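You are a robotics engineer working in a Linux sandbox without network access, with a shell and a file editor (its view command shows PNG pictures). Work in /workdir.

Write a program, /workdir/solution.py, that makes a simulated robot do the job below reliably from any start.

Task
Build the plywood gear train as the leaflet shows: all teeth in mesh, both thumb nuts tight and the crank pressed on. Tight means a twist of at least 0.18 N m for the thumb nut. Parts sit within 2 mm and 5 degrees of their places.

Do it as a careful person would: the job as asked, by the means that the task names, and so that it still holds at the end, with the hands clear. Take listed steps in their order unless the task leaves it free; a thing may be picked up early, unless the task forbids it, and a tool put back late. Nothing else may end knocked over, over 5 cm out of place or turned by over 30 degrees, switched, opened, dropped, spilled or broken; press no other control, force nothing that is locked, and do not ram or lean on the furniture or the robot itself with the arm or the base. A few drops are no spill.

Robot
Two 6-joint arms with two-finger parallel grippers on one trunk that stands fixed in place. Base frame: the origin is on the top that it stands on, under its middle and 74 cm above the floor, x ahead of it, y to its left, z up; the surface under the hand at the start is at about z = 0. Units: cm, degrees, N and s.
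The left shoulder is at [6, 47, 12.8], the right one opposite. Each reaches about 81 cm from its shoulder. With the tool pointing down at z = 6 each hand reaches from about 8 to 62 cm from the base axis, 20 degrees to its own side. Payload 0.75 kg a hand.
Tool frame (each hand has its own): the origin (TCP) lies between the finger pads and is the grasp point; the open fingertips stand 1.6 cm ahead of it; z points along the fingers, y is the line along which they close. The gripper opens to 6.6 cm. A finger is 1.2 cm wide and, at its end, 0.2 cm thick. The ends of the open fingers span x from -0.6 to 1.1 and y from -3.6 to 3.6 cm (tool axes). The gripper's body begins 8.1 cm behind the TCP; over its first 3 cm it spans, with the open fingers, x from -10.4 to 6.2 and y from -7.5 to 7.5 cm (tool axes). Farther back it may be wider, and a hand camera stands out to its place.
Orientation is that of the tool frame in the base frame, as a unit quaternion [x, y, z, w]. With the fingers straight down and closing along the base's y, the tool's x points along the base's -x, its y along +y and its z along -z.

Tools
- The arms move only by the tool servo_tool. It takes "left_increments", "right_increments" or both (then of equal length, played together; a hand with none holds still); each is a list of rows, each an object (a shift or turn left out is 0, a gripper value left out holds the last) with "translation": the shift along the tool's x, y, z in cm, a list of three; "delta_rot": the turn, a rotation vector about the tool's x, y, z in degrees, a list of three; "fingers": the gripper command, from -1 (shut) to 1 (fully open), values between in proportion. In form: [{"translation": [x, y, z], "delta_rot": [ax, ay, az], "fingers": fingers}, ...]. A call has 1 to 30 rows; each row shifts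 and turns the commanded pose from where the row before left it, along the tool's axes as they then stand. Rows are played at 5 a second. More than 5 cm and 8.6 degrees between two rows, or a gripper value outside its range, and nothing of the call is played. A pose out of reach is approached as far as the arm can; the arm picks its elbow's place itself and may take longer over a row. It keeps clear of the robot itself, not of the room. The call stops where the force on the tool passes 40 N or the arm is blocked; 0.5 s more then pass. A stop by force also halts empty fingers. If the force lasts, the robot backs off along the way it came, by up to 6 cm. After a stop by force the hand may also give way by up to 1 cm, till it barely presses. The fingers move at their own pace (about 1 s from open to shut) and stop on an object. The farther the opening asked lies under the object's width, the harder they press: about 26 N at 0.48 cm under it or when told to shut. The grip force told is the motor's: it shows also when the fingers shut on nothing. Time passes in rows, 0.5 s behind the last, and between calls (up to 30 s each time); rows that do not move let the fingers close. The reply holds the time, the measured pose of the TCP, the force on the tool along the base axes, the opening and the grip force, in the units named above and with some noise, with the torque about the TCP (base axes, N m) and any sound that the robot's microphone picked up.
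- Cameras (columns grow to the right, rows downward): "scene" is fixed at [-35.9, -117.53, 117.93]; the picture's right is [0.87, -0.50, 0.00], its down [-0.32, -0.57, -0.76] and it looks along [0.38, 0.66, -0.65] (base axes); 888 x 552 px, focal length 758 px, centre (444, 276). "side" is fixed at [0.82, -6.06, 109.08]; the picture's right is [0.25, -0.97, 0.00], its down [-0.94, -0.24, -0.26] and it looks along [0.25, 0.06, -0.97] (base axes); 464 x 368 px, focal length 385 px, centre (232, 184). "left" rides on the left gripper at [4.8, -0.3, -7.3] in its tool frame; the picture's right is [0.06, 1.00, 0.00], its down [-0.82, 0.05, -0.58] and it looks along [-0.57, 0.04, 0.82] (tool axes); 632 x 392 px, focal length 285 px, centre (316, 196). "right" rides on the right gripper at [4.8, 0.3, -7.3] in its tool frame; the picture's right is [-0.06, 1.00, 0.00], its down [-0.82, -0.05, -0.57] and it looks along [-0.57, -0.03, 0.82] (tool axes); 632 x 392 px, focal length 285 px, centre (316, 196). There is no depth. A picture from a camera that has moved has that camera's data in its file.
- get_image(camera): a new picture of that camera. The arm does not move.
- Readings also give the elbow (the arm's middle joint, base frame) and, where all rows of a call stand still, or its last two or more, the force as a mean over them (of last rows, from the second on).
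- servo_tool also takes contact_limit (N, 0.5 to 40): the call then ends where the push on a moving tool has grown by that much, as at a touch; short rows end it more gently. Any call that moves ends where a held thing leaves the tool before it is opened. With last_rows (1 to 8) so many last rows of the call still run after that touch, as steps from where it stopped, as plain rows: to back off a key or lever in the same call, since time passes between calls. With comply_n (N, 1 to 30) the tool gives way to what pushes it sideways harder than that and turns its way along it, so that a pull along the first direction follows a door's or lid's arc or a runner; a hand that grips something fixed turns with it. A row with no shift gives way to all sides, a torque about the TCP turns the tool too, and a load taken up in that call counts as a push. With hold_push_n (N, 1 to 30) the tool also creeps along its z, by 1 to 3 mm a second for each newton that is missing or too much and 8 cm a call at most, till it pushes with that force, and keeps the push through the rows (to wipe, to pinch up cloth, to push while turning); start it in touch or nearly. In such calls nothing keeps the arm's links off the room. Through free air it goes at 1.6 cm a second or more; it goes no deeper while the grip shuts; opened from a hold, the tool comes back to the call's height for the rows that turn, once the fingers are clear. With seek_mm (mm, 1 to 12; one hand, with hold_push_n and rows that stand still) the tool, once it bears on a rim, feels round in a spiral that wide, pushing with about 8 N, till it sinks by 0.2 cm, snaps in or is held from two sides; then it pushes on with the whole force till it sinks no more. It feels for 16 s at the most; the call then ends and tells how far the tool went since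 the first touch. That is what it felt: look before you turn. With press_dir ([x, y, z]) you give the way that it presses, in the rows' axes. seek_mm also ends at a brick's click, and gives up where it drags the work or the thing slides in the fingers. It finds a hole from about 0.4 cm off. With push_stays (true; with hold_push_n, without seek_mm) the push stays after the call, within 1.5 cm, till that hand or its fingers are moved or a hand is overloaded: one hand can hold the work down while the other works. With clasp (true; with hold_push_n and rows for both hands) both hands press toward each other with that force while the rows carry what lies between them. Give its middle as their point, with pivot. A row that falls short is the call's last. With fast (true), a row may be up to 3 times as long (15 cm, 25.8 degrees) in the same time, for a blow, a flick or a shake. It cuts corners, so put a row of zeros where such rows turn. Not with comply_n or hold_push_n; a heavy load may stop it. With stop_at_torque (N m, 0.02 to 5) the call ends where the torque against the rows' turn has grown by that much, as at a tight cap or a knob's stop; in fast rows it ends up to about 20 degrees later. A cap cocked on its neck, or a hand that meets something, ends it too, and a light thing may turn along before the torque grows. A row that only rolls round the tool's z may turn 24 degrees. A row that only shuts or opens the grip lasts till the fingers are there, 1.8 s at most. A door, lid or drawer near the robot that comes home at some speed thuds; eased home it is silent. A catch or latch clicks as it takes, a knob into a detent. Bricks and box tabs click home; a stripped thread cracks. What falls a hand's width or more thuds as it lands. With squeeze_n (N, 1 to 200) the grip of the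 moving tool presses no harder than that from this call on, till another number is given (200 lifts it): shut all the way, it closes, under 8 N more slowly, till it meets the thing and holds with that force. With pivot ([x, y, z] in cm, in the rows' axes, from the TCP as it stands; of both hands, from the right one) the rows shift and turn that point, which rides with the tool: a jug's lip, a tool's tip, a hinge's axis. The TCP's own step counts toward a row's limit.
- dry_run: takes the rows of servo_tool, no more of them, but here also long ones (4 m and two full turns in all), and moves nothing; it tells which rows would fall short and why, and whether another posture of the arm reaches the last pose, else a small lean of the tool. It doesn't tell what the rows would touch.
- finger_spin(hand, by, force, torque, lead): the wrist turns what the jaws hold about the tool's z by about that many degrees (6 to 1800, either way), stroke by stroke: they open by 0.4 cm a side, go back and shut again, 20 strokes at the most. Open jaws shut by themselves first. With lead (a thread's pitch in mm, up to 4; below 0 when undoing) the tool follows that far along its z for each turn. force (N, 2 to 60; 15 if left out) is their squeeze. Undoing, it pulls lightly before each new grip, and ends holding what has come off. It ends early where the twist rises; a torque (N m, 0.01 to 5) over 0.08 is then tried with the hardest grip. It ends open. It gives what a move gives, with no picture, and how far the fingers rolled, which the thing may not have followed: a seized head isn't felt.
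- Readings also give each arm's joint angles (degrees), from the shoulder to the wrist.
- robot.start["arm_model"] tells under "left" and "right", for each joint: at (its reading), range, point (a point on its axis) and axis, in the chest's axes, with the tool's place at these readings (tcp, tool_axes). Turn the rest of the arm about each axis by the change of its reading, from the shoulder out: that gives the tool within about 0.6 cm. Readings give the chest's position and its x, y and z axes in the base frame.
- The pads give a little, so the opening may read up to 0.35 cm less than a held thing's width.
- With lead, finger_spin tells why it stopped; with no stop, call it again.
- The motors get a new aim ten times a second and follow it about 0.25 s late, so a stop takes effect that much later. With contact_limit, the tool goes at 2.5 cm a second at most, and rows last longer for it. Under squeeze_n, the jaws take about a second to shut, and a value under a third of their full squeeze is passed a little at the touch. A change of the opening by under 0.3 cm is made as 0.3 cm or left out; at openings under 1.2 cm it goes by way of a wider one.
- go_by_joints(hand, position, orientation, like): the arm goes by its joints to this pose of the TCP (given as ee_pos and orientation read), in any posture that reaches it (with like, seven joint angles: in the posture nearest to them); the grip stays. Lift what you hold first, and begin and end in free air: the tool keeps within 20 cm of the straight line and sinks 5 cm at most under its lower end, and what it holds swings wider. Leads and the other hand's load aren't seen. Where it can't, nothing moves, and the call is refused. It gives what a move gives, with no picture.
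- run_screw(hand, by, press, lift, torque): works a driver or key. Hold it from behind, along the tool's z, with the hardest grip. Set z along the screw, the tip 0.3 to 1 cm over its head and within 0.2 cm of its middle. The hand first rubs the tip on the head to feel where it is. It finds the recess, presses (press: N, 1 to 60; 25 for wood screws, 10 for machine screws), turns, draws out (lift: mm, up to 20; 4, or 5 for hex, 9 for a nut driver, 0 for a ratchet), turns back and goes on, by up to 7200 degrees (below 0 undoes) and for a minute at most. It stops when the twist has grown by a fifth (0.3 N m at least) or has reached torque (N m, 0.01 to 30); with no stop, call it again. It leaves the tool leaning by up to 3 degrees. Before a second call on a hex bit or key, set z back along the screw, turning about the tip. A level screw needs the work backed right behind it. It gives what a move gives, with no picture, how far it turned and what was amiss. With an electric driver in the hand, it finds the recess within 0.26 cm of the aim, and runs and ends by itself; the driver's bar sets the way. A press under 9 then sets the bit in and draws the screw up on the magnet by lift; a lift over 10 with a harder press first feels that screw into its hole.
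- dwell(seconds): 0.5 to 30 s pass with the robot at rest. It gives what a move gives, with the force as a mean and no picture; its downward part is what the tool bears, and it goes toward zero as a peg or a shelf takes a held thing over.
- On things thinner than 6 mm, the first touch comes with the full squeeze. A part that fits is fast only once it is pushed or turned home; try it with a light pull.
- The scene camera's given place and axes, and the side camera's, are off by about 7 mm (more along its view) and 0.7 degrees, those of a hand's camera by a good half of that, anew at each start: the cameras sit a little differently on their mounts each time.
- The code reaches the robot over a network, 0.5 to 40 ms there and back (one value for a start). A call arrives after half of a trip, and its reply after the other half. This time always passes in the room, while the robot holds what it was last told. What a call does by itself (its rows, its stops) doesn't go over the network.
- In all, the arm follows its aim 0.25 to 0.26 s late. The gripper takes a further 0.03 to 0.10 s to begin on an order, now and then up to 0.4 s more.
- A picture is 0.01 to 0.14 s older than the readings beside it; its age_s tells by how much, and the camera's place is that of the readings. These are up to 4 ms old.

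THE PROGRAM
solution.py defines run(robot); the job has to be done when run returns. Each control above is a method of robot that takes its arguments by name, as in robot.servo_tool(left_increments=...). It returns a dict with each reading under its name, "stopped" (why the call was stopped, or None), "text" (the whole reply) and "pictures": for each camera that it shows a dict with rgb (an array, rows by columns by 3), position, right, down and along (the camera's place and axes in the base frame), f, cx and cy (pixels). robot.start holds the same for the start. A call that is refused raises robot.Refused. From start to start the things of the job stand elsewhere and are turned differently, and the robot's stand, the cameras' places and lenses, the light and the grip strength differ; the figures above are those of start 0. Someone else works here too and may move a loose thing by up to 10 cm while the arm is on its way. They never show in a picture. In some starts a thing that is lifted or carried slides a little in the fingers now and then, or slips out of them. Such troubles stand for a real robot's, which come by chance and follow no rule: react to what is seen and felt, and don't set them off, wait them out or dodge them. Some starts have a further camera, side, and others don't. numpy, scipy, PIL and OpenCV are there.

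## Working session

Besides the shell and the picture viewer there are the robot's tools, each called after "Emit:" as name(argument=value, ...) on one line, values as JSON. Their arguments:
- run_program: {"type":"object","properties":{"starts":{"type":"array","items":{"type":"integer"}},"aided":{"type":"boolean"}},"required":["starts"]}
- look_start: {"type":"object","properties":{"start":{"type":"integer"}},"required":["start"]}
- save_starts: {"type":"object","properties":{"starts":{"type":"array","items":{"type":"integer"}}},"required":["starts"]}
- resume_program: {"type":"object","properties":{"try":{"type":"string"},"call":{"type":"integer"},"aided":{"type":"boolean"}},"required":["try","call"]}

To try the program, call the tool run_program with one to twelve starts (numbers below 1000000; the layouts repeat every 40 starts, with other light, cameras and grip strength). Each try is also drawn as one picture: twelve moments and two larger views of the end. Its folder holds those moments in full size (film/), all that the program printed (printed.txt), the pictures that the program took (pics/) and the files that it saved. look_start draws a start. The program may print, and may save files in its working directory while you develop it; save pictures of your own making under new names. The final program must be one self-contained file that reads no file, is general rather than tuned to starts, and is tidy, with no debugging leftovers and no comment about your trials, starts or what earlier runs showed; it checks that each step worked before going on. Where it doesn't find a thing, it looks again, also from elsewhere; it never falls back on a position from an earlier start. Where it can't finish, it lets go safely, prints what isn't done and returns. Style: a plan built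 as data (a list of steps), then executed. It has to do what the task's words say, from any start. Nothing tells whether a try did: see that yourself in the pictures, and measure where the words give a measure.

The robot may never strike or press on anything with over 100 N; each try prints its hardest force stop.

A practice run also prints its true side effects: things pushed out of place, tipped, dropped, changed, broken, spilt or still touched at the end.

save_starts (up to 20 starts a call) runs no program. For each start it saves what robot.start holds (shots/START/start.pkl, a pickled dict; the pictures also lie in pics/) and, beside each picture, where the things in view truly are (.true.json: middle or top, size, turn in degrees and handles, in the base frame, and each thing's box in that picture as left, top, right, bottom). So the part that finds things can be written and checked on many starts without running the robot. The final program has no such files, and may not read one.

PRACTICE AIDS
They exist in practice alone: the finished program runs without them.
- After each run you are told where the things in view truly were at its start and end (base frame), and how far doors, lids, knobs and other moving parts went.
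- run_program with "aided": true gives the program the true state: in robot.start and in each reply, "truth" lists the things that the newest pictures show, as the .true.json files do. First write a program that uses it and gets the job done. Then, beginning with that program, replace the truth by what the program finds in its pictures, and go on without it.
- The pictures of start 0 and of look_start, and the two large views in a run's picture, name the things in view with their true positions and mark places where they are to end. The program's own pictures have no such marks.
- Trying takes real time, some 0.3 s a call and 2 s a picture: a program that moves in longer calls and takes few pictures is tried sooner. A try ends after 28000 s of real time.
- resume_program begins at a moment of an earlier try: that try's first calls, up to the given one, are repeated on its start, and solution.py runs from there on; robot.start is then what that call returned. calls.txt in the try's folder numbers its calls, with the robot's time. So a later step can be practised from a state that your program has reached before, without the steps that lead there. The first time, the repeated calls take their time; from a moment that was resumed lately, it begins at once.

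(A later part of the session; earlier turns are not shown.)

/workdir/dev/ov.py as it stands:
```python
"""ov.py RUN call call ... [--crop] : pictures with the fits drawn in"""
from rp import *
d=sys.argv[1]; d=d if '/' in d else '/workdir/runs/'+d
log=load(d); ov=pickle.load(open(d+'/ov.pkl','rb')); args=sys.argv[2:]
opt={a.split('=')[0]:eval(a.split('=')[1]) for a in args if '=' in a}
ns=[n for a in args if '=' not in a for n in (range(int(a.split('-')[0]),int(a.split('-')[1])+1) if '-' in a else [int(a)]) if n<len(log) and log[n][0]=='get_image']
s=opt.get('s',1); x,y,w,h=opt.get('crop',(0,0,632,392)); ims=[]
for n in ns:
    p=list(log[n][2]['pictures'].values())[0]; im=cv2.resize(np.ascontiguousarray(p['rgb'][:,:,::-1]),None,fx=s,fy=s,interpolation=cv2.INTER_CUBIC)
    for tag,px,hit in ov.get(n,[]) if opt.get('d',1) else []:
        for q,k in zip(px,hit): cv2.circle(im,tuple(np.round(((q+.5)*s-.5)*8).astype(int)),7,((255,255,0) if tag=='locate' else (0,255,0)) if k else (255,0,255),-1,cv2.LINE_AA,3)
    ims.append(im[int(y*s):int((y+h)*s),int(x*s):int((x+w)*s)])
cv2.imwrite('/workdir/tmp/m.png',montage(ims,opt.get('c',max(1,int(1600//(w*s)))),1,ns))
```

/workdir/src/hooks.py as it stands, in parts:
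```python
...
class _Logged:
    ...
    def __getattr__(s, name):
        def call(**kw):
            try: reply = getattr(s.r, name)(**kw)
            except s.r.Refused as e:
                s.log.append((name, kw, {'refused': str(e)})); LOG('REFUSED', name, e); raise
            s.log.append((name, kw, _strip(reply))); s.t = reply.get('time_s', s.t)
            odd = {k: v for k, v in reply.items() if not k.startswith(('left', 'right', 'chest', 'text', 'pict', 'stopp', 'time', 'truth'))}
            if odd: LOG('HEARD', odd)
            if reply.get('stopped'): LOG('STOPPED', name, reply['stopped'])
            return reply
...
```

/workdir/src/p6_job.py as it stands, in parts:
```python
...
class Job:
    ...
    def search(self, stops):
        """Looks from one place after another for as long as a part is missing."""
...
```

```bash
cd /workdir; for s in 2 3 5 18; do echo == $s; grep -v "settle\|locate\|STATE\|  sink\|  hold\|stroke\|  refit\|closed\|survey\|search" runs/018_start$s/dbg.txt | cut -c1-175; done
```

```text
== 2
[3 7s] HEARD {'taken': ''}
[5 9s] HEARD {'taken': ''}
[7 11s] HEARD {'taken': ''}
[9 13s] HEARD {'taken': ''}
[11 16s] HEARD {'taken': ''}
[14 24s] HEARD {'taken': ''}
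[16 26s] HEARD {'taken': ''}
[18 27s] HEARD {'taken': ''}
[20 29s] HEARD {'taken': ''}
[22 33s] HEARD {'taken': ''}
[22 33s] transfer short spacer on the middle axle left 10 6.1 True
[24 60s] HEARD {'taken': ''}
[26 62s] HEARD {'taken': ''}
[32 70s] HEARD {'taken': ''}
[34 71s] HEARD {'taken': ''}
[44 88s] HEARD {'taken': ''}
[49 93s] HEARD {'taken': ''}
[49 93s]   inspect 49 0.8 [ 0.02 -0.04 -0.03 -0.14 -0.05 -0.  ]
[49 93s] transfer tall spacer on the right axle left 20 2.9 True
[51 98s] HEARD {'taken': ''}
[53 100s] HEARD {'taken': ''}
[61 113s] HEARD {'taken': ''}
[63 114s] HEARD {'taken': ''}
[76 134s] HEARD {'taken': ''}
[76 134s]   inspect 65 0.86 [ 0.01 -0.02 -0.06 -0.19 -0.15 -0.  ]
[76 134s] transfer yellow gear on the left axle left 20 3.1 True
[78 137s] HEARD {'taken': ''}
[80 140s] HEARD {'taken': ''}
[88 154s] HEARD {'taken': ''}
[90 156s] HEARD {'taken': ''}
[102 172s] HEARD {'taken': ''}
[102 172s]   inspect 153 0.88 [-0.   -0.01 -0.11  0.1   0.02  0.12]
[102 172s] transfer blue gear on the front axle left 0 0.4 True
[104 176s] HEARD {'taken': ''}
[106 178s] HEARD {'taken': ''}
[112 187s] HEARD {'taken': ''}
[114 188s] HEARD {'taken': ''}
[118 192s] HEARD {'taken': ''}
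[126 204s] HEARD {'taken': ''}
[126 204s]   inspect 118 0.8 [-0.01 -0.04 -0.06  0.29  0.06 -0.3 ]
[126 204s] transfer green gear on the middle axle left 10 1.8 True
[128 209s] HEARD {'taken': ''}
[130 211s] HEARD {'taken': ''}
[134 219s] HEARD {'taken': ''}
[136 220s] HEARD {'taken': ''}
[146 238s] HEARD {'taken': ''}
[153 248s] HEARD {'taken': ''}
[153 248s]   inspect 135 0.83 [ 0.03 -0.02 -0.1   0.    0.05  0.12]
[153 248s] transfer red gear on the right axle right 0 0.3 True
[156 256s] HEARD {'taken': ''}
[158 258s] HEARD {'taken': ''}
[163 267s] HEARD {'taken': ''}
[165 268s] HEARD {'taken': ''}
[174 282s] HEARD {'taken': ''}
[182 294s] HEARD {'taken': ''}
[182 294s]   inspect 87 0.75 [ 0.03  0.04 -0.08  0.55  0.17  0.2 ]
[182 294s] transfer pillar on the left stud left 20 3.3 True
[185 305s] HEARD {'taken': ''}
[187 307s] HEARD {'taken': ''}
[193 316s] HEARD {'taken': ''}
[195 318s] HEARD {'taken': ''}
[205 330s] HEARD {'taken': ''}
[219 352s] HEARD {'taken': ''}
[219 352s]   inspect 86 0.85 [ 0.01 -0.04 -0.13  0.03 -0.15  0.  ]
[219 352s] transfer pillar on the right stud right 10 2.1 True
[222 359s] HEARD {'taken': ''}
[224 361s] HEARD {'taken': ''}
[232 373s] HEARD {'taken': ''}
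[234 374s] HEARD {'taken': ''}
[242 386s] HEARD {'taken': ''}
[242 386s]   inspect 92 0.91 [ 0.05  0.07 -0.12  0.26  0.11  0.  ]
[242 386s] transfer bridge on the both studs left 10 3.4 True
[245 394s] HEARD {'taken': ''}
[247 396s] HEARD {'taken': ''}
[255 409s] HEARD {'taken': ''}
[257 410s] HEARD {'taken': ''}
[267 424s] HEARD {'taken': ''}
[276 441s] HEARD {'taken': ''}
[277 453s] HEARD {'the left tool went since the first touch': [0.33, 0.52, -1.6]}
[277 453s] STOPPED servo_tool stopped in row 8 (left hand): the held thing left the tool; the commanded pose is now the measured one
[277 453s]   seek -1.43 [0.75 0.49] 0]]
stopped in row 8 (left hand): the held thing left the tool; the commanded pose is now the measured one
[278 453s] HEARD {'taken': ''}
[278 453s] TROUBLE the bridge is not in the hand as it should be
[281 457s] HEARD {'taken': ''}
[283 462s] HEARD {'taken': ''}
[285 465s] HEARD {'taken': ''}
[285 465s] transfer bridge on the both studs left 10 5.2 True
[287 469s] HEARD {'taken': ''}
[287 469s] TROUBLE the bridge is no longer where it was
[290 472s] HEARD {'taken': ''}
[290 472s] transfer bridge on the both studs right 20 8.2 True
[293 482s] HEARD {'taken': ''}
[295 484s] HEARD {'taken': ''}
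[303 495s] HEARD {'taken': ''}
[305 496s] HEARD {'taken': ''}
[316 510s] HEARD {'taken': ''}
[316 510s]   inspect 213 0.99 [ 0.05 -0.    0.07 -0.38  0.12 -0.11]
[316 510s] transfer thumb nut on the left stud right 0 2.0 False
[318 515s] HEARD {'taken': ''}
[320 517s] HEARD {'taken': ''}
[328 529s] HEARD {'taken': ''}
[331 533s] transfer thumb nut on the left stud left 0 0.6 True
[334 543s] HEARD {'taken': ''}
[336 545s] HEARD {'taken': ''}
[344 556s] HEARD {'taken': ''}
[346 558s] HEARD {'taken': ''}
[356 571s] HEARD {'taken': ''}
[422 695s] STOPPED servo_tool stopped in row 12 (left hand): the held thing left the tool; the commanded pose is now the measured one
[424 699s] HEARD {'stops so far': '1, the hardest at 52 N'}
[424 699s] STOPPED servo_tool stopped in row 9 (left hand): the force on the tool passed its limit at 52 N (the readings are from after the stop); the commanded pose is now th
[425 700s] HEARD {'stops so far': '1, the hardest at 52 N'}
[426 707s] HEARD {'stops so far': '1, the hardest at 52 N'}
[427 709s] HEARD {'stops so far': '2, the hardest at 52 N'}
[427 709s] STOPPED servo_tool stopped in row 5 (left hand): the force on the tool passed its limit at 40 N (the readings are from after the stop); the commanded pose is now th
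[427 709s] TROUBLE the left arm was stopped: stopped in row 5 (left hand): the force on the tool passed its limit at 40 N (the readings are from after the stop); the commanded
[428 710s] HEARD {'stops so far': '2, the hardest at 52 N'}
[429 711s] HEARD {'stops so far': '2, the hardest at 52 N'}
[430 713s] HEARD {'stops so far': '2, the hardest at 52 N'}
[431 713s] HEARD {'taken': ''}
[432 715s] HEARD {'stops so far': '2, the hardest at 52 N'}
[433 716s] HEARD {'stops so far': '2, the hardest at 52 N'}
[434 718s] HEARD {'stops so far': '2, the hardest at 52 N'}
[435 720s] HEARD {'stops so far': '2, the hardest at 52 N'}
[436 720s] HEARD {'taken': ''}
[436 720s] transfer thumb nut on the left stud left 0 0.1 True
[437 722s] HEARD {'stops so far': '2, the hardest at 52 N'}
[438 722s] HEARD {'taken': ''}
[438 722s] TROUBLE the thumb nut is no longer where it was
[439 724s] HEARD {'stops so far': '2, the hardest at 52 N'}
[440 725s] HEARD {'stops so far': '2, the hardest at 52 N'}
[441 727s] HEARD {'stops so far': '2, the hardest at 52 N'}
[442 727s] HEARD {'taken': ''}
[443 730s] HEARD {'stops so far': '2, the hardest at 52 N'}
[444 730s] HEARD {'taken': ''}
[445 733s] HEARD {'stops so far': '2, the hardest at 52 N'}
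[446 733s] HEARD {'taken': ''}
[447 735s] HEARD {'stops so far': '2, the hardest at 52 N'}
[448 735s] HEARD {'taken': ''}
[449 737s] HEARD {'stops so far': '2, the hardest at 52 N'}
[450 737s] HEARD {'taken': ''}
[451 742s] HEARD {'stops so far': '2, the hardest at 52 N'}
[452 742s] HEARD {'taken': ''}
[453 746s] HEARD {'stops so far': '2, the hardest at 52 N'}
[454 746s] HEARD {'taken': ''}
[455 748s] HEARD {'stops so far': '2, the hardest at 52 N'}
[456 748s] HEARD {'taken': ''}
[457 750s] HEARD {'stops so far': '2, the hardest at 52 N'}
[458 750s] HEARD {'taken': ''}
[459 753s] HEARD {'stops so far': '2, the hardest at 52 N'}
[460 753s] HEARD {'taken': ''}
[461 756s] HEARD {'stops so far': '2, the hardest at 52 N'}
[462 756s] HEARD {'taken': ''}
[463 759s] HEARD {'stops so far': '2, the hardest at 52 N'}
[464 759s] HEARD {'taken': ''}
[465 763s] HEARD {'stops so far': '2, the hardest at 52 N'}
[466 763s] HEARD {'taken': ''}
[467 765s] HEARD {'stops so far': '2, the hardest at 52 N'}
[468 768s] HEARD {'stops so far': '2, the hardest at 52 N'}
[469 768s] HEARD {'taken': ''}
[470 771s] HEARD {'stops so far': '2, the hardest at 52 N'}
[471 771s] HEARD {'taken': ''}
[472 774s] HEARD {'stops so far': '2, the hardest at 52 N'}
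[473 774s] HEARD {'taken': ''}
[474 777s] HEARD {'stops so far': '2, the hardest at 52 N'}
[475 777s] HEARD {'taken': ''}
[476 781s] HEARD {'stops so far': '2, the hardest at 52 N'}
[477 781s] HEARD {'taken': ''}
[478 785s] HEARD {'stops so far': '2, the hardest at 52 N'}
[479 785s] HEARD {'taken': ''}
[480 788s] HEARD {'stops so far': '2, the hardest at 52 N'}
[481 788s] HEARD {'taken': ''}
[482 790s] HEARD {'stops so far': '2, the hardest at 52 N'}
[483 790s] HEARD {'taken': ''}
[484 793s] HEARD {'stops so far': '2, the hardest at 52 N'}
[485 793s] HEARD {'taken': ''}
[486 798s] HEARD {'stops so far': '2, the hardest at 52 N'}
[487 798s] HEARD {'taken': ''}
[488 801s] HEARD {'stops so far': '2, the hardest at 52 N'}
[489 801s] HEARD {'taken': ''}
[490 804s] HEARD {'stops so far': '2, the hardest at 52 N'}
[491 804s] HEARD {'taken': ''}
[491 804s] transfer thumb nut on the left stud right -12 3.4 False
[492 809s] HEARD {'stops so far': '2, the hardest at 52 N'}
[493 809s] HEARD {'taken': ''}
[494 811s] HEARD {'stops so far': '2, the hardest at 52 N'}
[495 811s] HEARD {'taken': ''}
[496 812s] HEARD {'stops so far': '2, the hardest at 52 N'}
[497 814s] HEARD {'stops so far': '2, the hardest at 52 N'}
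[498 815s] HEARD {'stops so far': '2, the hardest at 52 N'}
[499 817s] HEARD {'stops so far': '2, the hardest at 52 N'}
[500 818s] HEARD {'stops so far': '2, the hardest at 52 N'}
[501 819s] HEARD {'stops so far': '2, the hardest at 52 N'}
[502 823s] HEARD {'stops so far': '2, the hardest at 52 N'}
[503 823s] HEARD {'taken': ''}
[504 824s] HEARD {'stops so far': '2, the hardest at 52 N'}
[505 825s] HEARD {'stops so far': '2, the hardest at 52 N'}
[506 827s] HEARD {'stops so far': '2, the hardest at 52 N'}
[506 827s] transfer thumb nut on the left stud left 0 0.6 True
[507 832s] HEARD {'stops so far': '2, the hardest at 52 N'}
[508 837s] HEARD {'stops so far': '2, the hardest at 52 N'}
[509 837s] HEARD {'taken': ''}
[510 839s] HEARD {'stops so far': '2, the hardest at 52 N'}
[511 839s] HEARD {'taken': ''}
[512 840s] HEARD {'stops so far': '2, the hardest at 52 N'}
[513 842s] HEARD {'stops so far': '2, the hardest at 52 N'}
[514 843s] HEARD {'stops so far': '2, the hardest at 52 N'}
[515 844s] HEARD {'stops so far': '2, the hardest at 52 N'}
[516 846s] HEARD {'stops so far': '2, the hardest at 52 N'}
[517 847s] HEARD {'stops so far': '2, the hardest at 52 N'}
[518 848s] HEARD {'stops so far': '2, the hardest at 52 N'}
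[519 851s] HEARD {'stops so far': '2, the hardest at 52 N'}
[520 851s] HEARD {'taken': ''}
[521 852s] HEARD {'stops so far': '2, the hardest at 52 N'}
[522 852s] HEARD {'taken': ''}
[523 854s] HEARD {'stops so far': '2, the hardest at 52 N'}
[524 855s] HEARD {'stops so far': '2, the hardest at 52 N'}
[525 856s] HEARD {'stops so far': '2, the hardest at 52 N'}
[526 858s] HEARD {'stops so far': '2, the hardest at 52 N'}
[527 860s] HEARD {'stops so far': '2, the hardest at 52 N'}
[528 861s] HEARD {'stops so far': '2, the hardest at 52 N'}
[529 863s] HEARD {'stops so far': '2, the hardest at 52 N'}
[530 864s] HEARD {'stops so far': '2, the hardest at 52 N'}
[531 864s] HEARD {'taken': ''}
[532 866s] HEARD {'stops so far': '2, the hardest at 52 N'}
[533 868s] HEARD {'stops so far': '2, the hardest at 52 N'}
[534 869s] HEARD {'stops so far': '2, the hardest at 52 N'}
[535 870s] HEARD {'stops so far': '2, the hardest at 52 N'}
[536 872s] HEARD {'stops so far': '2, the hardest at 52 N'}
[537 874s] HEARD {'stops so far': '2, the hardest at 52 N'}
[538 876s] HEARD {'stops so far': '2, the hardest at 52 N'}
[539 876s] HEARD {'taken': ''}
[540 893s] HEARD {'the left tool went since the first touch': [-0.05, 0.15, -0.19], 'stops so far': '2, the hardest at 52 N'}
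[540 893s]   seek 0.13 [-0.03  0.08] 0.0, 1.0]]
stops so far: 2, the hardest at 52 N
[541 893s] HEARD {'taken': ''}
[542 894s] HEARD {'stops so far': '2, the hardest at 52 N'}
[543 894s] HEARD {'taken': ''}
[544 896s] HEARD {'stops so far': '2, the hardest at 52 N'}
[545 897s] HEARD {'stops so far': '2, the hardest at 52 N'}
[546 898s] HEARD {'stops so far': '2, the hardest at 52 N'}
[547 900s] HEARD {'stops so far': '2, the hardest at 52 N'}
[548 901s] HEARD {'stops so far': '2, the hardest at 52 N'}
[549 903s] HEARD {'stops so far': '2, the hardest at 52 N'}
[550 905s] HEARD {'stops so far': '2, the hardest at 52 N'}
[551 908s] HEARD {'stops so far': '2, the hardest at 52 N'}
[552 908s] HEARD {'taken': ''}
[553 924s] HEARD {'the left tool went since the first touch': [0.1, -0.22, 0.0], 'stops so far': '2, the hardest at 52 N'}
[553 924s]   seek 0.26 [0.04 0.01] 0.0, 1.0]]
stops so far: 2, the hardest at 52 N
[554 924s] HEARD {'taken': ''}
[555 926s] HEARD {'stops so far': '2, the hardest at 52 N'}
[556 926s] HEARD {'taken': ''}
[557 928s] HEARD {'stops so far': '2, the hardest at 52 N'}
[558 930s] HEARD {'stops so far': '2, the hardest at 52 N'}
[559 931s] HEARD {'stops so far': '2, the hardest at 52 N'}
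[560 932s] HEARD {'stops so far': '2, the hardest at 52 N'}
[561 934s] HEARD {'stops so far': '2, the hardest at 52 N'}
[562 936s] HEARD {'stops so far': '2, the hardest at 52 N'}
[563 938s] HEARD {'stops so far': '2, the hardest at 52 N'}
[564 940s] HEARD {'stops so far': '2, the hardest at 52 N'}
[565 940s] HEARD {'taken': ''}
[566 957s] HEARD {'the left tool went since the first touch': [0.14, -0.12, -0.01], 'stops so far': '2, the hardest at 52 N'}
[566 957s]   seek 0.38 [-0.16 -0.02] 0.0, 1.0]]
stops so far: 2, the hardest at 52 N
[567 957s] HEARD {'taken': ''}
[568 958s] HEARD {'stops so far': '2, the hardest at 52 N'}
[569 958s] HEARD {'taken': ''}
[570 960s] HEARD {'stops so far': '2, the hardest at 52 N'}
[571 962s] HEARD {'stops so far': '2, the hardest at 52 N'}
[572 962s] HEARD {'stops so far': '2, the hardest at 52 N'}
[573 963s] HEARD {'stops so far': '2, the hardest at 52 N'}
[574 964s] HEARD {'stops so far': '2, the hardest at 52 N'}
[575 966s] HEARD {'stops so far': '2, the hardest at 52 N'}
[576 968s] HEARD {'stops so far': '2, the hardest at 52 N'}
[577 971s] HEARD {'stops so far': '2, the hardest at 52 N'}
[578 971s] HEARD {'taken': ''}
[579 988s] HEARD {'the left tool went since the first touch': [0.17, -0.22, -0.01], 'stops so far': '2, the hardest at 52 N'}
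[579 988s]   seek 0.3 [ 0.01 -0.29] 0.0, 1.0]]
stops so far: 2, the hardest at 52 N
[580 988s] HEARD {'taken': ''}
[581 989s] HEARD {'stops so far': '2, the hardest at 52 N'}
[581 989s] TROUBLE the thumb nut does not go onto the left stud
[582 990s] HEARD {'stops so far': '2, the hardest at 52 N'}
[583 992s] HEARD {'stops so far': '2, the hardest at 52 N'}
[584 993s] HEARD {'stops so far': '2, the hardest at 52 N'}
[585 997s] HEARD {'stops so far': '2, the hardest at 52 N'}
[585 997s] END cpu 85
== 3
[3 7s] HEARD {'taken': ''}
[5 9s] HEARD {'taken': ''}
[7 11s] HEARD {'taken': ''}
[9 12s] HEARD {'taken': ''}
[11 16s] HEARD {'taken': ''}
[14 23s] HEARD {'taken': ''}
[16 25s] HEARD {'taken': ''}
[18 27s] HEARD {'taken': ''}
[20 29s] HEARD {'taken': ''}
[22 33s] HEARD {'taken': ''}
[22 33s] transfer short spacer on the middle axle left 10 3.4 True
[24 60s] HEARD {'taken': ''}
[26 62s] HEARD {'taken': ''}
[32 71s] TROUBLE the left hand cannot get there with the short spacer
[36 77s] HEARD {'taken': ''}
[41 83s] HEARD {'taken': ''}
[41 83s] transfer short spacer on the middle axle left 10 3.4 True
[43 86s] HEARD {'taken': ''}
[45 88s] HEARD {'taken': ''}
[51 96s] HEARD {'taken': ''}
[53 97s] HEARD {'taken': ''}
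< truncated lines 312-461 >
...s] HEARD {'stops so far': '1, the hardest at 40 N'}
[520 842s] STOPPED servo_tool stopped in row 4 (right hand): the force on the tool passed its limit at 40 N (the readings are from after the stop); the commanded pose is now t
[521 843s] HEARD {'stops so far': '1, the hardest at 40 N'}
[522 844s] HEARD {'stops so far': '1, the hardest at 40 N'}
[523 846s] HEARD {'stops so far': '1, the hardest at 40 N'}
[524 851s] HEARD {'stops so far': '1, the hardest at 40 N'}
[525 852s] HEARD {'stops so far': '1, the hardest at 40 N'}
[526 854s] HEARD {'stops so far': '1, the hardest at 40 N'}
[527 854s] HEARD {'stops so far': '1, the hardest at 40 N'}
[528 855s] HEARD {'stops so far': '1, the hardest at 40 N'}
[529 858s] HEARD {'stops so far': '1, the hardest at 40 N'}
[529 858s] STOPPED servo_tool stopped in row 6 (right hand): the torque grew by the amount asked; the commanded pose is now the measured one
[529 858s]   tight [0.11, 0.07, -0.38] -130.18765852366363
[530 859s] HEARD {'stops so far': '1, the hardest at 40 N'}
[531 860s] HEARD {'stops so far': '1, the hardest at 40 N'}
[532 860s] HEARD {'taken': ''}
[532 860s]   inspect 82 0.85 [-0.07 -0.    0.03 -0.08 -0.47 -6.14]
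[532 860s] transfer crank on the shaft right 0 4.3 False
[533 868s] HEARD {'stops so far': '1, the hardest at 40 N'}
[534 868s] HEARD {'taken': ''}
[535 870s] HEARD {'stops so far': '1, the hardest at 40 N'}
[536 870s] HEARD {'taken': ''}
[537 872s] HEARD {'stops so far': '1, the hardest at 40 N'}
[538 873s] HEARD {'stops so far': '1, the hardest at 40 N'}
[539 874s] HEARD {'stops so far': '1, the hardest at 40 N'}
[540 876s] HEARD {'stops so far': '1, the hardest at 40 N'}
[541 877s] HEARD {'stops so far': '1, the hardest at 40 N'}
[542 878s] HEARD {'stops so far': '1, the hardest at 40 N'}
[543 883s] HEARD {'stops so far': '1, the hardest at 40 N'}
[544 883s] HEARD {'taken': ''}
[545 884s] HEARD {'stops so far': '1, the hardest at 40 N'}
[546 885s] HEARD {'stops so far': '1, the hardest at 40 N'}
[547 887s] HEARD {'stops so far': '1, the hardest at 40 N'}
[547 887s] transfer crank on the shaft right 40 7.8 False
[548 894s] HEARD {'stops so far': '1, the hardest at 40 N'}
[549 896s] HEARD {'stops so far': '1, the hardest at 40 N'}
[550 896s] HEARD {'taken': ''}
[550 896s] TROUBLE no way was found to bring the crank
[551 907s] HEARD {'stops so far': '1, the hardest at 40 N'}
[552 909s] HEARD {'stops so far': '1, the hardest at 40 N'}
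[553 911s] HEARD {'stops so far': '1, the hardest at 40 N'}
[554 911s] HEARD {'taken': ''}
[554 911s] TROUBLE no way was found to bring the crank
[555 924s] HEARD {'stops so far': '1, the hardest at 40 N'}
[556 925s] HEARD {'stops so far': '1, the hardest at 40 N'}
[557 926s] HEARD {'stops so far': '1, the hardest at 40 N'}
[558 926s] HEARD {'taken': ''}
[558 926s] TROUBLE no way was found to bring the crank
[559 943s] HEARD {'stops so far': '1, the hardest at 40 N'}
[560 944s] HEARD {'stops so far': '1, the hardest at 40 N'}
[561 945s] HEARD {'stops so far': '1, the hardest at 40 N'}
[562 945s] HEARD {'taken': ''}
[562 945s] TROUBLE no way was found to bring the crank
[563 963s] HEARD {'stops so far': '1, the hardest at 40 N'}
[563 963s] END cpu 118
== 18
[3 5s] HEARD {'taken': ''}
[5 7s] HEARD {'taken': ''}
[7 9s] HEARD {'taken': ''}
[9 11s] HEARD {'taken': ''}
[11 15s] HEARD {'taken': ''}
[14 22s] HEARD {'taken': ''}
[16 24s] HEARD {'taken': ''}
[18 26s] HEARD {'taken': ''}
[20 28s] HEARD {'taken': ''}
[22 32s] HEARD {'taken': ''}
[24 53s] HEARD {'taken': ''}
[26 56s] HEARD {'taken': ''}
[28 58s] HEARD {'taken': ''}
[30 61s] HEARD {'taken': ''}
[32 66s] HEARD {'taken': ''}
[34 69s] HEARD {'taken': ''}
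[36 73s] HEARD {'taken': ''}
[39 77s] HEARD {'taken': ''}
[41 80s] HEARD {'taken': ''}
[43 83s] HEARD {'taken': ''}
[45 86s] HEARD {'taken': ''}
[47 91s] HEARD {'taken': ''}
[49 94s] HEARD {'taken': ''}
[51 98s] HEARD {'taken': ''}
[51 98s] transfer short spacer on the middle axle right 0 4.2 True
[53 104s] HEARD {'taken': ''}
[55 107s] HEARD {'taken': ''}
[61 112s] TROUBLE the right hand cannot get there with the short spacer
[65 118s] HEARD {'taken': ''}
[70 124s] HEARD {'taken': ''}
[70 124s] transfer short spacer on the middle axle right 0 1.3 True
[72 128s] HEARD {'taken': ''}
[74 130s] HEARD {'taken': ''}
[82 141s] HEARD {'taken': ''}
[84 142s] HEARD {'taken': ''}
[96 157s] HEARD {'taken': ''}
[96 157s]   inspect 52 0.87 [ 0.   -0.03  0.03  0.32 -0.28 -0.  ]
[96 157s] transfer tall spacer on the right axle right 0 0.6 True
[98 161s] HEARD {'taken': ''}
[100 163s] HEARD {'taken': ''}
[108 175s] HEARD {'taken': ''}
[110 176s] HEARD {'taken': ''}
[117 186s] HEARD {'taken': ''}
[117 186s]   inspect 66 0.89 [ 0.03  0.02 -0.08  0.17 -0.15  0.  ]
[117 186s] transfer yellow gear on the left axle left 20 3.1 True
[120 193s] HEARD {'taken': ''}
[122 195s] HEARD {'taken': ''}
[128 204s] TROUBLE the hand did not get hold of the yellow gear
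[132 209s] HEARD {'taken': ''}
[132 209s] transfer yellow gear on the left axle left 20 2.6 True
[134 212s] HEARD {'taken': ''}
[136 214s] HEARD {'taken': ''}
[140 221s] HEARD {'taken': ''}
[142 222s] HEARD {'taken': ''}
[155 243s] HEARD {'taken': ''}
[155 243s]   inspect 108 0.81 [ 0.01  0.   -0.1   0.1   0.01 -0.13]
[155 243s] transfer blue gear on the front axle left 20 2.5 True
[157 247s] HEARD {'taken': ''}
[159 249s] HEARD {'taken': ''}
[164 256s] HEARD {'taken': ''}
[166 257s] HEARD {'taken': ''}
[171 264s] HEARD {'taken': ''}
[179 279s] HEARD {'taken': ''}
[179 279s]   inspect 114 0.92 [ 0.   -0.01 -0.07  0.14 -0.1   0.2 ]
[179 279s] transfer green gear on the middle axle left 0 0.3 False
[181 285s] HEARD {'taken': ''}
[183 288s] HEARD {'taken': ''}
[189 297s] HEARD {'taken': ''}
[192 301s] transfer green gear on the middle axle right 0 0.7 True
[195 312s] HEARD {'taken': ''}
[197 314s] HEARD {'taken': ''}
[205 325s] HEARD {'taken': ''}
[207 326s] HEARD {'taken': ''}
[216 339s] HEARD {'taken': ''}
[222 346s] HEARD {'taken': ''}
[222 346s]   inspect 166 0.73 [ 0.02  0.02 -0.1   0.1   0.17  0.8 ]
[222 346s] transfer red gear on the right axle right 0 0.1 True
[224 350s] HEARD {'taken': ''}
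[226 352s] HEARD {'taken': ''}
[234 363s] HEARD {'taken': ''}
[236 364s] HEARD {'taken': ''}
[242 371s] HEARD {'taken': ''}
[251 384s] HEARD {'taken': ''}
[251 384s]   inspect 101 0.78 [ 0.05  0.05 -0.1   0.46  0.02 -2.86]
[251 384s] transfer pillar on the left stud right 10 2.0 True
[253 388s] HEARD {'taken': ''}
[255 391s] HEARD {'taken': ''}
[261 401s] HEARD {'taken': ''}
[263 402s] HEARD {'taken': ''}
[275 422s] HEARD {'taken': ''}
[275 422s]   inspect 91 0.89 [ 0.1   0.05 -0.14 -0.15  0.08  0.  ]
[275 422s] transfer pillar on the right stud right 10 2.3 True
[277 429s] HEARD {'taken': ''}
[279 431s] HEARD {'taken': ''}
[287 442s] HEARD {'taken': ''}
[289 444s] HEARD {'taken': ''}
[298 456s] HEARD {'taken': ''}
[298 456s]   inspect 88 0.87 [-0.    0.05 -0.13  0.14 -0.18 -0.  ]
[298 456s] transfer bridge on the both studs right 0 1.1 True
[300 459s] HEARD {'taken': ''}
[302 461s] HEARD {'taken': ''}
[310 472s] HEARD {'taken': ''}
[312 473s] HEARD {'taken': ''}
[322 484s] HEARD {'taken': ''}
[322 484s]   inspect 200 0.98 [-0.02 -0.09  0.07 -0.44 -0.14 -0.23]
[322 484s] transfer thumb nut on the left stud right 0 0.4 False
[324 488s] HEARD {'taken': ''}
[326 491s] HEARD {'taken': ''}
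[330 497s] HEARD {'taken': ''}
[333 501s] transfer thumb nut on the left stud left 0 1.5 True
[336 511s] HEARD {'taken': ''}
[338 513s] HEARD {'taken': ''}
[345 523s] HEARD {'taken': ''}
[347 525s] HEARD {'taken': ''}
[426 681s] STOPPED servo_tool stopped in row 3 (left hand): the held thing left the tool; the commanded pose is now the measured one
[454 771s] HEARD {'stops so far': '1, the hardest at 61 N'}
[454 771s] STOPPED servo_tool stopped in row 10 (left hand): the force on the tool passed its limit at 61 N (the readings are from after the stop); the commanded pose is now t
[455 773s] HEARD {'stops so far': '2, the hardest at 61 N'}
[455 773s] STOPPED servo_tool stopped in row 6 (left hand): the force on the tool passed its limit at 42 N (the readings are from after the stop); the commanded pose is now th
[455 773s] TROUBLE the left arm was stopped: stopped in row 6 (left hand): the force on the tool passed its limit at 42 N (the readings are from after the stop); the commanded
[456 774s] HEARD {'stops so far': '2, the hardest at 61 N'}
[457 776s] HEARD {'stops so far': '2, the hardest at 61 N'}
[458 778s] HEARD {'stops so far': '2, the hardest at 61 N'}
[459 778s] HEARD {'taken': ''}
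[460 780s] HEARD {'stops so far': '2, the hardest at 61 N'}
[461 781s] HEARD {'stops so far': '2, the hardest at 61 N'}
[462 783s] HEARD {'stops so far': '2, the hardest at 61 N'}
[463 785s] HEARD {'stops so far': '2, the hardest at 61 N'}
[464 785s] HEARD {'taken': ''}
[464 785s] transfer thumb nut on the left stud left 0 1.0 True
[465 787s] HEARD {'stops so far': '2, the hardest at 61 N'}
[466 787s] HEARD {'taken': ''}
[466 787s] TROUBLE the thumb nut is no longer where it was
[467 788s] HEARD {'stops so far': '2, the hardest at 61 N'}
[468 790s] HEARD {'stops so far': '2, the hardest at 61 N'}
[469 791s] HEARD {'stops so far': '2, the hardest at 61 N'}
[470 791s] HEARD {'taken': ''}
[470 791s] transfer thumb nut on the left stud right -12 2.3 False
[471 798s] HEARD {'stops so far': '2, the hardest at 61 N'}
[472 800s] HEARD {'stops so far': '2, the hardest at 61 N'}
[473 800s] HEARD {'taken': ''}
[474 802s] HEARD {'stops so far': '2, the hardest at 61 N'}
[475 802s] HEARD {'taken': ''}
[476 804s] HEARD {'stops so far': '2, the hardest at 61 N'}
[477 805s] HEARD {'stops so far': '2, the hardest at 61 N'}
[478 806s] HEARD {'stops so far': '2, the hardest at 61 N'}
[479 811s] HEARD {'stops so far': '2, the hardest at 61 N'}
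[480 811s] HEARD {'taken': ''}
[481 813s] HEARD {'stops so far': '2, the hardest at 61 N'}
[482 814s] HEARD {'stops so far': '2, the hardest at 61 N'}
[483 815s] HEARD {'stops so far': '2, the hardest at 61 N'}
[483 815s] transfer thumb nut on the left stud left 0 1.5 True
[484 821s] HEARD {'stops so far': '2, the hardest at 61 N'}
[485 826s] HEARD {'stops so far': '2, the hardest at 61 N'}
[486 826s] HEARD {'taken': ''}
[487 828s] HEARD {'stops so far': '2, the hardest at 61 N'}
[488 828s] HEARD {'taken': ''}
[489 830s] HEARD {'stops so far': '2, the hardest at 61 N'}
[490 832s] HEARD {'stops so far': '2, the hardest at 61 N'}
[491 834s] HEARD {'stops so far': '2, the hardest at 61 N'}
[492 836s] HEARD {'stops so far': '2, the hardest at 61 N'}
[493 837s] HEARD {'stops so far': '2, the hardest at 61 N'}
[494 838s] HEARD {'stops so far': '2, the hardest at 61 N'}
[495 840s] HEARD {'stops so far': '2, the hardest at 61 N'}
[496 840s] HEARD {'taken': ''}
[497 842s] HEARD {'stops so far': '2, the hardest at 61 N'}
[498 842s] HEARD {'taken': ''}
[499 843s] HEARD {'stops so far': '2, the hardest at 61 N'}
[500 845s] HEARD {'stops so far': '2, the hardest at 61 N'}
[501 846s] HEARD {'stops so far': '2, the hardest at 61 N'}
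[502 847s] HEARD {'stops so far': '2, the hardest at 61 N'}
[503 848s] HEARD {'stops so far': '2, the hardest at 61 N'}
[504 849s] HEARD {'stops so far': '2, the hardest at 61 N'}
[505 852s] HEARD {'stops so far': '2, the hardest at 61 N'}
[506 853s] HEARD {'stops so far': '2, the hardest at 61 N'}
[507 854s] HEARD {'stops so far': '2, the hardest at 61 N'}
[508 854s] HEARD {'taken': ''}
[509 856s] HEARD {'stops so far': '2, the hardest at 61 N'}
[510 858s] HEARD {'stops so far': '2, the hardest at 61 N'}
[511 859s] HEARD {'stops so far': '2, the hardest at 61 N'}
[512 860s] HEARD {'stops so far': '2, the hardest at 61 N'}
[513 862s] HEARD {'stops so far': '2, the hardest at 61 N'}
[514 864s] HEARD {'stops so far': '2, the hardest at 61 N'}
[515 865s] HEARD {'stops so far': '2, the hardest at 61 N'}
[516 867s] HEARD {'stops so far': '2, the hardest at 61 N'}
[517 867s] HEARD {'taken': ''}
[518 884s] HEARD {'the left tool went since the first touch': [-0.11, 0.19, -0.14], 'stops so far': '2, the hardest at 61 N'}
[518 884s]   seek 0.17 [-0.19  0.17] 0.0, 1.0]]
stops so far: 2, the hardest at 61 N
[519 884s] HEARD {'taken': ''}
[520 885s] HEARD {'stops so far': '2, the hardest at 61 N'}
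[521 885s] HEARD {'taken': ''}
[522 887s] HEARD {'stops so far': '2, the hardest at 61 N'}
[523 889s] HEARD {'stops so far': '2, the hardest at 61 N'}
[524 890s] HEARD {'stops so far': '2, the hardest at 61 N'}
[525 892s] HEARD {'stops so far': '2, the hardest at 61 N'}
[526 894s] HEARD {'stops so far': '2, the hardest at 61 N'}
[527 896s] HEARD {'stops so far': '2, the hardest at 61 N'}
[528 898s] HEARD {'stops so far': '2, the hardest at 61 N'}
[529 900s] HEARD {'stops so far': '2, the hardest at 61 N'}
[530 900s] HEARD {'taken': ''}
[531 917s] HEARD {'the left tool went since the first touch': [0.06, -0.34, -0.01], 'stops so far': '2, the hardest at 61 N'}
[531 917s]   seek 0.33 [ 0.12 -0.15] 0.0, 1.0]]
stops so far: 2, the hardest at 61 N
[532 917s] HEARD {'taken': ''}
[533 918s] HEARD {'stops so far': '2, the hardest at 61 N'}
[534 918s] HEARD {'taken': ''}
[535 920s] HEARD {'stops so far': '2, the hardest at 61 N'}
[536 922s] HEARD {'stops so far': '2, the hardest at 61 N'}
[537 923s] HEARD {'stops so far': '2, the hardest at 61 N'}
[538 925s] HEARD {'stops so far': '2, the hardest at 61 N'}
[539 927s] HEARD {'stops so far': '2, the hardest at 61 N'}
[540 928s] HEARD {'stops so far': '2, the hardest at 61 N'}
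[541 930s] HEARD {'stops so far': '2, the hardest at 61 N'}
[542 932s] HEARD {'stops so far': '2, the hardest at 61 N'}
[543 932s] HEARD {'taken': ''}
[544 949s] HEARD {'the left tool went since the first touch': [-0.14, 0.13, -0.04], 'stops so far': '2, the hardest at 61 N'}
[544 949s]   seek 0.33 [-0.11 -0.06] 0.0, 1.0]]
stops so far: 2, the hardest at 61 N
[545 949s] HEARD {'taken': ''}
[546 950s] HEARD {'stops so far': '2, the hardest at 61 N'}
[547 950s] HEARD {'taken': ''}
[548 952s] HEARD {'stops so far': '2, the hardest at 61 N'}
[549 953s] HEARD {'stops so far': '2, the hardest at 61 N'}
[550 955s] HEARD {'stops so far': '2, the hardest at 61 N'}
[551 958s] HEARD {'stops so far': '2, the hardest at 61 N'}
[552 960s] HEARD {'stops so far': '2, the hardest at 61 N'}
[553 962s] HEARD {'stops so far': '2, the hardest at 61 N'}
[554 962s] HEARD {'taken': ''}
[555 979s] HEARD {'the left tool went since the first touch': [-0.04, -0.03, 0.01], 'stops so far': '2, the hardest at 61 N'}
[555 979s]   seek 0.38 [ 0.04 -0.07] 0.0, 1.0]]
stops so far: 2, the hardest at 61 N
[556 979s] HEARD {'taken': ''}
[557 980s] HEARD {'stops so far': '2, the hardest at 61 N'}
[557 980s] TROUBLE the thumb nut does not go onto the left stud
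[558 981s] HEARD {'stops so far': '2, the hardest at 61 N'}
[559 982s] HEARD {'stops so far': '2, the hardest at 61 N'}
[560 984s] HEARD {'stops so far': '2, the hardest at 61 N'}
[561 989s] HEARD {'stops so far': '2, the hardest at 61 N'}
[561 989s] END cpu 81
```

```bash
cd /workdir; sed -i "s/'time', 'truth'))}/'time', 'truth', 'taken', 'stops so', 'the '))}/" src/hooks.py
cat > dev/g.py <<'E'
"""g.py RUN [from to] [regex] : capped view of dbg.txt"""
import sys,re,glob
a=sys.argv[1:]; lo,hi=(int(a[1]),int(a[2])) if len(a)>2 and a[1].isdigit() else (0,9999)
pat=a[-1] if len(a)>1 and not a[-1].isdigit() else '.'
for d in sorted(glob.glob(f'/workdir/runs/{a[0]}*' if '_' not in a[0] else f'/workdir/runs/{a[0]}')):
    out=[]
    for l in open(d+'/dbg.txt'):
        m=re.match(r'\[(\d+) ',l)
        if m and lo<=int(m[1])<=hi and re.search(pat,l) and not re.search("'taken'|'stops so far|STATE" if pat!='STATE' else "xxxx",l):
            l=re.sub(r'^\[(\d+) \d+s\] +',r'\1 ',l.rstrip()); l=re.sub(r' \(the readings.*|; the commanded.*|servo_tool stopped in ','',l); l=re.sub(r' +',' ',l).replace('[ ','[').replace(' ]',']').replace('0.','.')
            out.append(l[:130])
    print('==',d.split('/')[-1]); print('\n'.join(out[:60]))
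E
python dev/g.py 018 "stroke|tight|STOPPED"
```

```text
== 018_start18
356 stroke 1.16 [.16, .15, .12] 150 2.66 33.1
366 stroke .33 [.16, -.14, .07] 150 2.66 32.6
373 stroke .24 [.19, .13, .11] 149 2.66 33.0
379 stroke .24 [.3, -.11, .07] 150 2.66 33.2
388 stroke .31 [.06, -.07, .06] 149 2.69 32.6
397 stroke .35 [.28, -.1, .08] 150 2.66 33.3
407 stroke .55 [.28, -.08, .12] 150 2.62 32.4
417 stroke .36 [.31, -.06, .28] 149 2.5 32.5
426 STOPPED row 3 (left hand): the held thing left the tool
426 stroke .53 [-.14, -.04, -.06] -69 .0 25.7
437 stroke .72 [.05, .14, .05] 150 .0 23.2
452 stroke .34 [-.13, .02, .11] 150 .0 25.7
454 STOPPED row 10 (left hand): the force on the tool passed its limit at 61 N
455 STOPPED row 6 (left hand): the force on the tool passed its limit at 42 N
== 018_start2
277 STOPPED row 8 (left hand): the held thing left the tool
364 stroke 1.09 [.01, .21, .14] 150 2.68 33.4
373 stroke .36 [.26, .08, .17] 150 2.65 33.3
381 stroke .45 [.19, .04, .09] 149 2.65 33.2
387 stroke .37 [.12, .01, .1] 150 2.68 32.5
397 stroke .29 [.34, -.06, .06] 150 2.65 33.2
407 stroke .26 [.14, .06, .11] 150 2.68 33.3
415 stroke .38 [.17, .09, .11] 149 2.68 32.9
422 STOPPED row 12 (left hand): the held thing left the tool
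422 stroke .87 [.01, .11, -.12] 147 .0 26.2
424 STOPPED row 9 (left hand): the force on the tool passed its limit at 52 N
427 STOPPED row 5 (left hand): the force on the tool passed its limit at 40 N
== 018_start3
73 STOPPED row 8 (left hand): it sank and bears again, or is held from two sides
== 018_start5
123 STOPPED row 8 (left hand): it sank and bears again, or is held from two sides
313 STOPPED row 8 (right hand): it sank and bears again, or is held from two sides
348 stroke .6 [-.01, -.05, .16] 150 2.68 31.4
358 stroke .03 [-.34, .01, .15] 149 2.64 3.5
368 stroke .2 [.01, .15, .18] 149 2.67 3.8
378 stroke .19 [-.03, .1, .11] 149 2.68 31.5
388 stroke .12 [.01, -.03, .14] 150 2.66 31.2
398 stroke .13 [.0, .08, .09] 149 2.68 3.7
408 stroke .15 [.01, .04, .07] 150 2.67 3.9
416 stroke .68 [.13, -.08, .21] 149 1.22 3.7
425 STOPPED row 7 (left hand): the torque grew by the amount asked
425 tight [.05, -.03, -.26] -132.9676413979269
451 stroke .79 [-.1, .34, .14] 149 2.64 31.6
458 stroke .37 [-.09, -.1, .09] 150 2.67 3.6
468 stroke .23 [.07, .01, .12] 150 2.67 31.0
478 stroke .37 [.02, .02, .13] 150 2.67 3.6
487 stroke .32 [-.04, -.12, .08] 149 2.67 3.6
495 stroke .26 [.11, -.28, .1] 149 2.66 3.4
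504 stroke .29 [.01, .08, .1] 149 2.68 31.3
512 stroke .31 [-.1, .33, .31] 149 2.44 31.3
520 STOPPED row 4 (right hand): the force on the tool passed its limit at 40 N
520 stroke .32 [-.13, .26, -.29] -56 1.86 3.8
529 STOPPED row 6 (right hand): the torque grew by the amount asked
529 tight [.11, .07, -.38] -13.18765852366363
```

```bash
cd /workdir; sed -i "s/\.replace('0\.','\.')//; s/out.append(l\[:130\])/out.append(re.sub(r'(?<![\\\\d])0\\\\.','.',l)[:130])/" dev/g.py; python dev/g.py 018_start3 22 120 "transfer|closed|TROUBLE|refit|hold"; python dev/g.py 018_start18 51 132 "transfer|closed|TROUBLE|refit"; cd dev; python ov.py 018_start3 80-112 c=4 s=0.6
```

```text
== 018_start3
22 transfer short spacer on the middle axle left 10 3.4 True
24 refit 93 .95 [.11 .28 .18 -.12 -.05 .01] [51.75 18.61 .17]
26 refit 94 .96 [.03 .05 .01 .27 -.19 .01] [51.79 18.66 .18]
31 closed 1.89 2.0
32 TROUBLE the left hand cannot get there with the short spacer
36 hold 58 .84 [-.11 . -.01 -.18 -.16 .27]
41 transfer short spacer on the middle axle left 10 3.4 True
43 refit 94 .96 [-.02 .03 .08 .09 -. -.01] [43.74 20.6 .01]
45 refit 95 .97 [.01 .05 .1 .11 -.11 .] [43.75 20.65 .11]
48 closed 1.89 2.0
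51 hold 56 .81 [-.01 . -.02 -.05 -.02 .07]
53 hold 56 .81 [. . -. -.02 -.06 .04]
63 hold 56 .81 [-.01 . .01 -.04 -.1 .07]
72 hold 56 .81 [. . -. -.02 .04 .03]
74 hold 44 .64 [.02 . -.01 .17 2.06 -.32]
79 transfer tall spacer on the right axle left 0 .3 False
81 refit 106 .95 [.11 .08 .04 .29 -.21 .01] [12.21 33.51 .01]
83 refit 104 .93 [-.01 .02 .02 .06 -.17 -.01] [12.2 33.53 .02]
89 closed .0 2.0
90 TROUBLE the hand did not get hold of the tall spacer
94 transfer tall spacer on the right axle left 0 .2 False
96 refit 104 .94 [.11 .09 .06 .4 -.45 -.] [12.16 33.45 .01]
98 refit 106 .95 [.04 .08 .01 .13 -.26 .] [12.21 33.53 .02]
104 closed .0 2.0
105 TROUBLE the hand did not get hold of the tall spacer
109 transfer tall spacer on the right axle left 0 .2 False
111 refit 104 .94 [.03 .03 .09 .19 -.2 -.01] [12.13 33.4 .01]
113 refit 105 .95 [.04 .09 .05 .31 -.31 -.03] [12.17 33.49 .06]
119 closed .0 2.0
120 TROUBLE the hand did not get hold of the tall spacer
== 018_start18
51 transfer short spacer on the middle axle right 0 4.2 True
53 refit 91 .94 [-.01 .04 .02 .32 .13 -.] [12.59 -6.34 -.12]
55 refit 92 .95 [-.06 -. .04 -.19 .11 .03] [12.53 -6.34 -.09]
60 closed 1.9 2.0
61 TROUBLE the right hand cannot get there with the short spacer
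70 transfer short spacer on the middle axle right 0 1.3 True
72 refit 94 .97 [-.1 .03 -.15 .47 .35 -.] [14.03 -8.96 -.15]
74 refit 94 .97 [-.03 -.04 .03 -.29 .16 .07] [13.99 -9. -.12]
79 closed 1.87 2.0
96 transfer tall spacer on the right axle right 0 .6 True
98 refit 106 .95 [.01 -.04 .07 -.3 -.06 -.02] [21.97 -7. -.09]
100 refit 109 .98 [-.06 .01 .11 .03 .09 .] [21.91 -7. .02]
105 closed 1.87 2.0
117 transfer yellow gear on the left axle left 20 3.1 True
120 refit 225 .89 [.07 -.03 .03 -.08 -.18 1.39] [50.73 30.06 .]
122 refit 7 .03 [.62 -.35 .17 .24 .71 -21.62] [51.35 29.71 .17]
127 closed .0 4.55
128 TROUBLE the hand did not get hold of the yellow gear
132 transfer yellow gear on the left axle left 20 2.6 True
```

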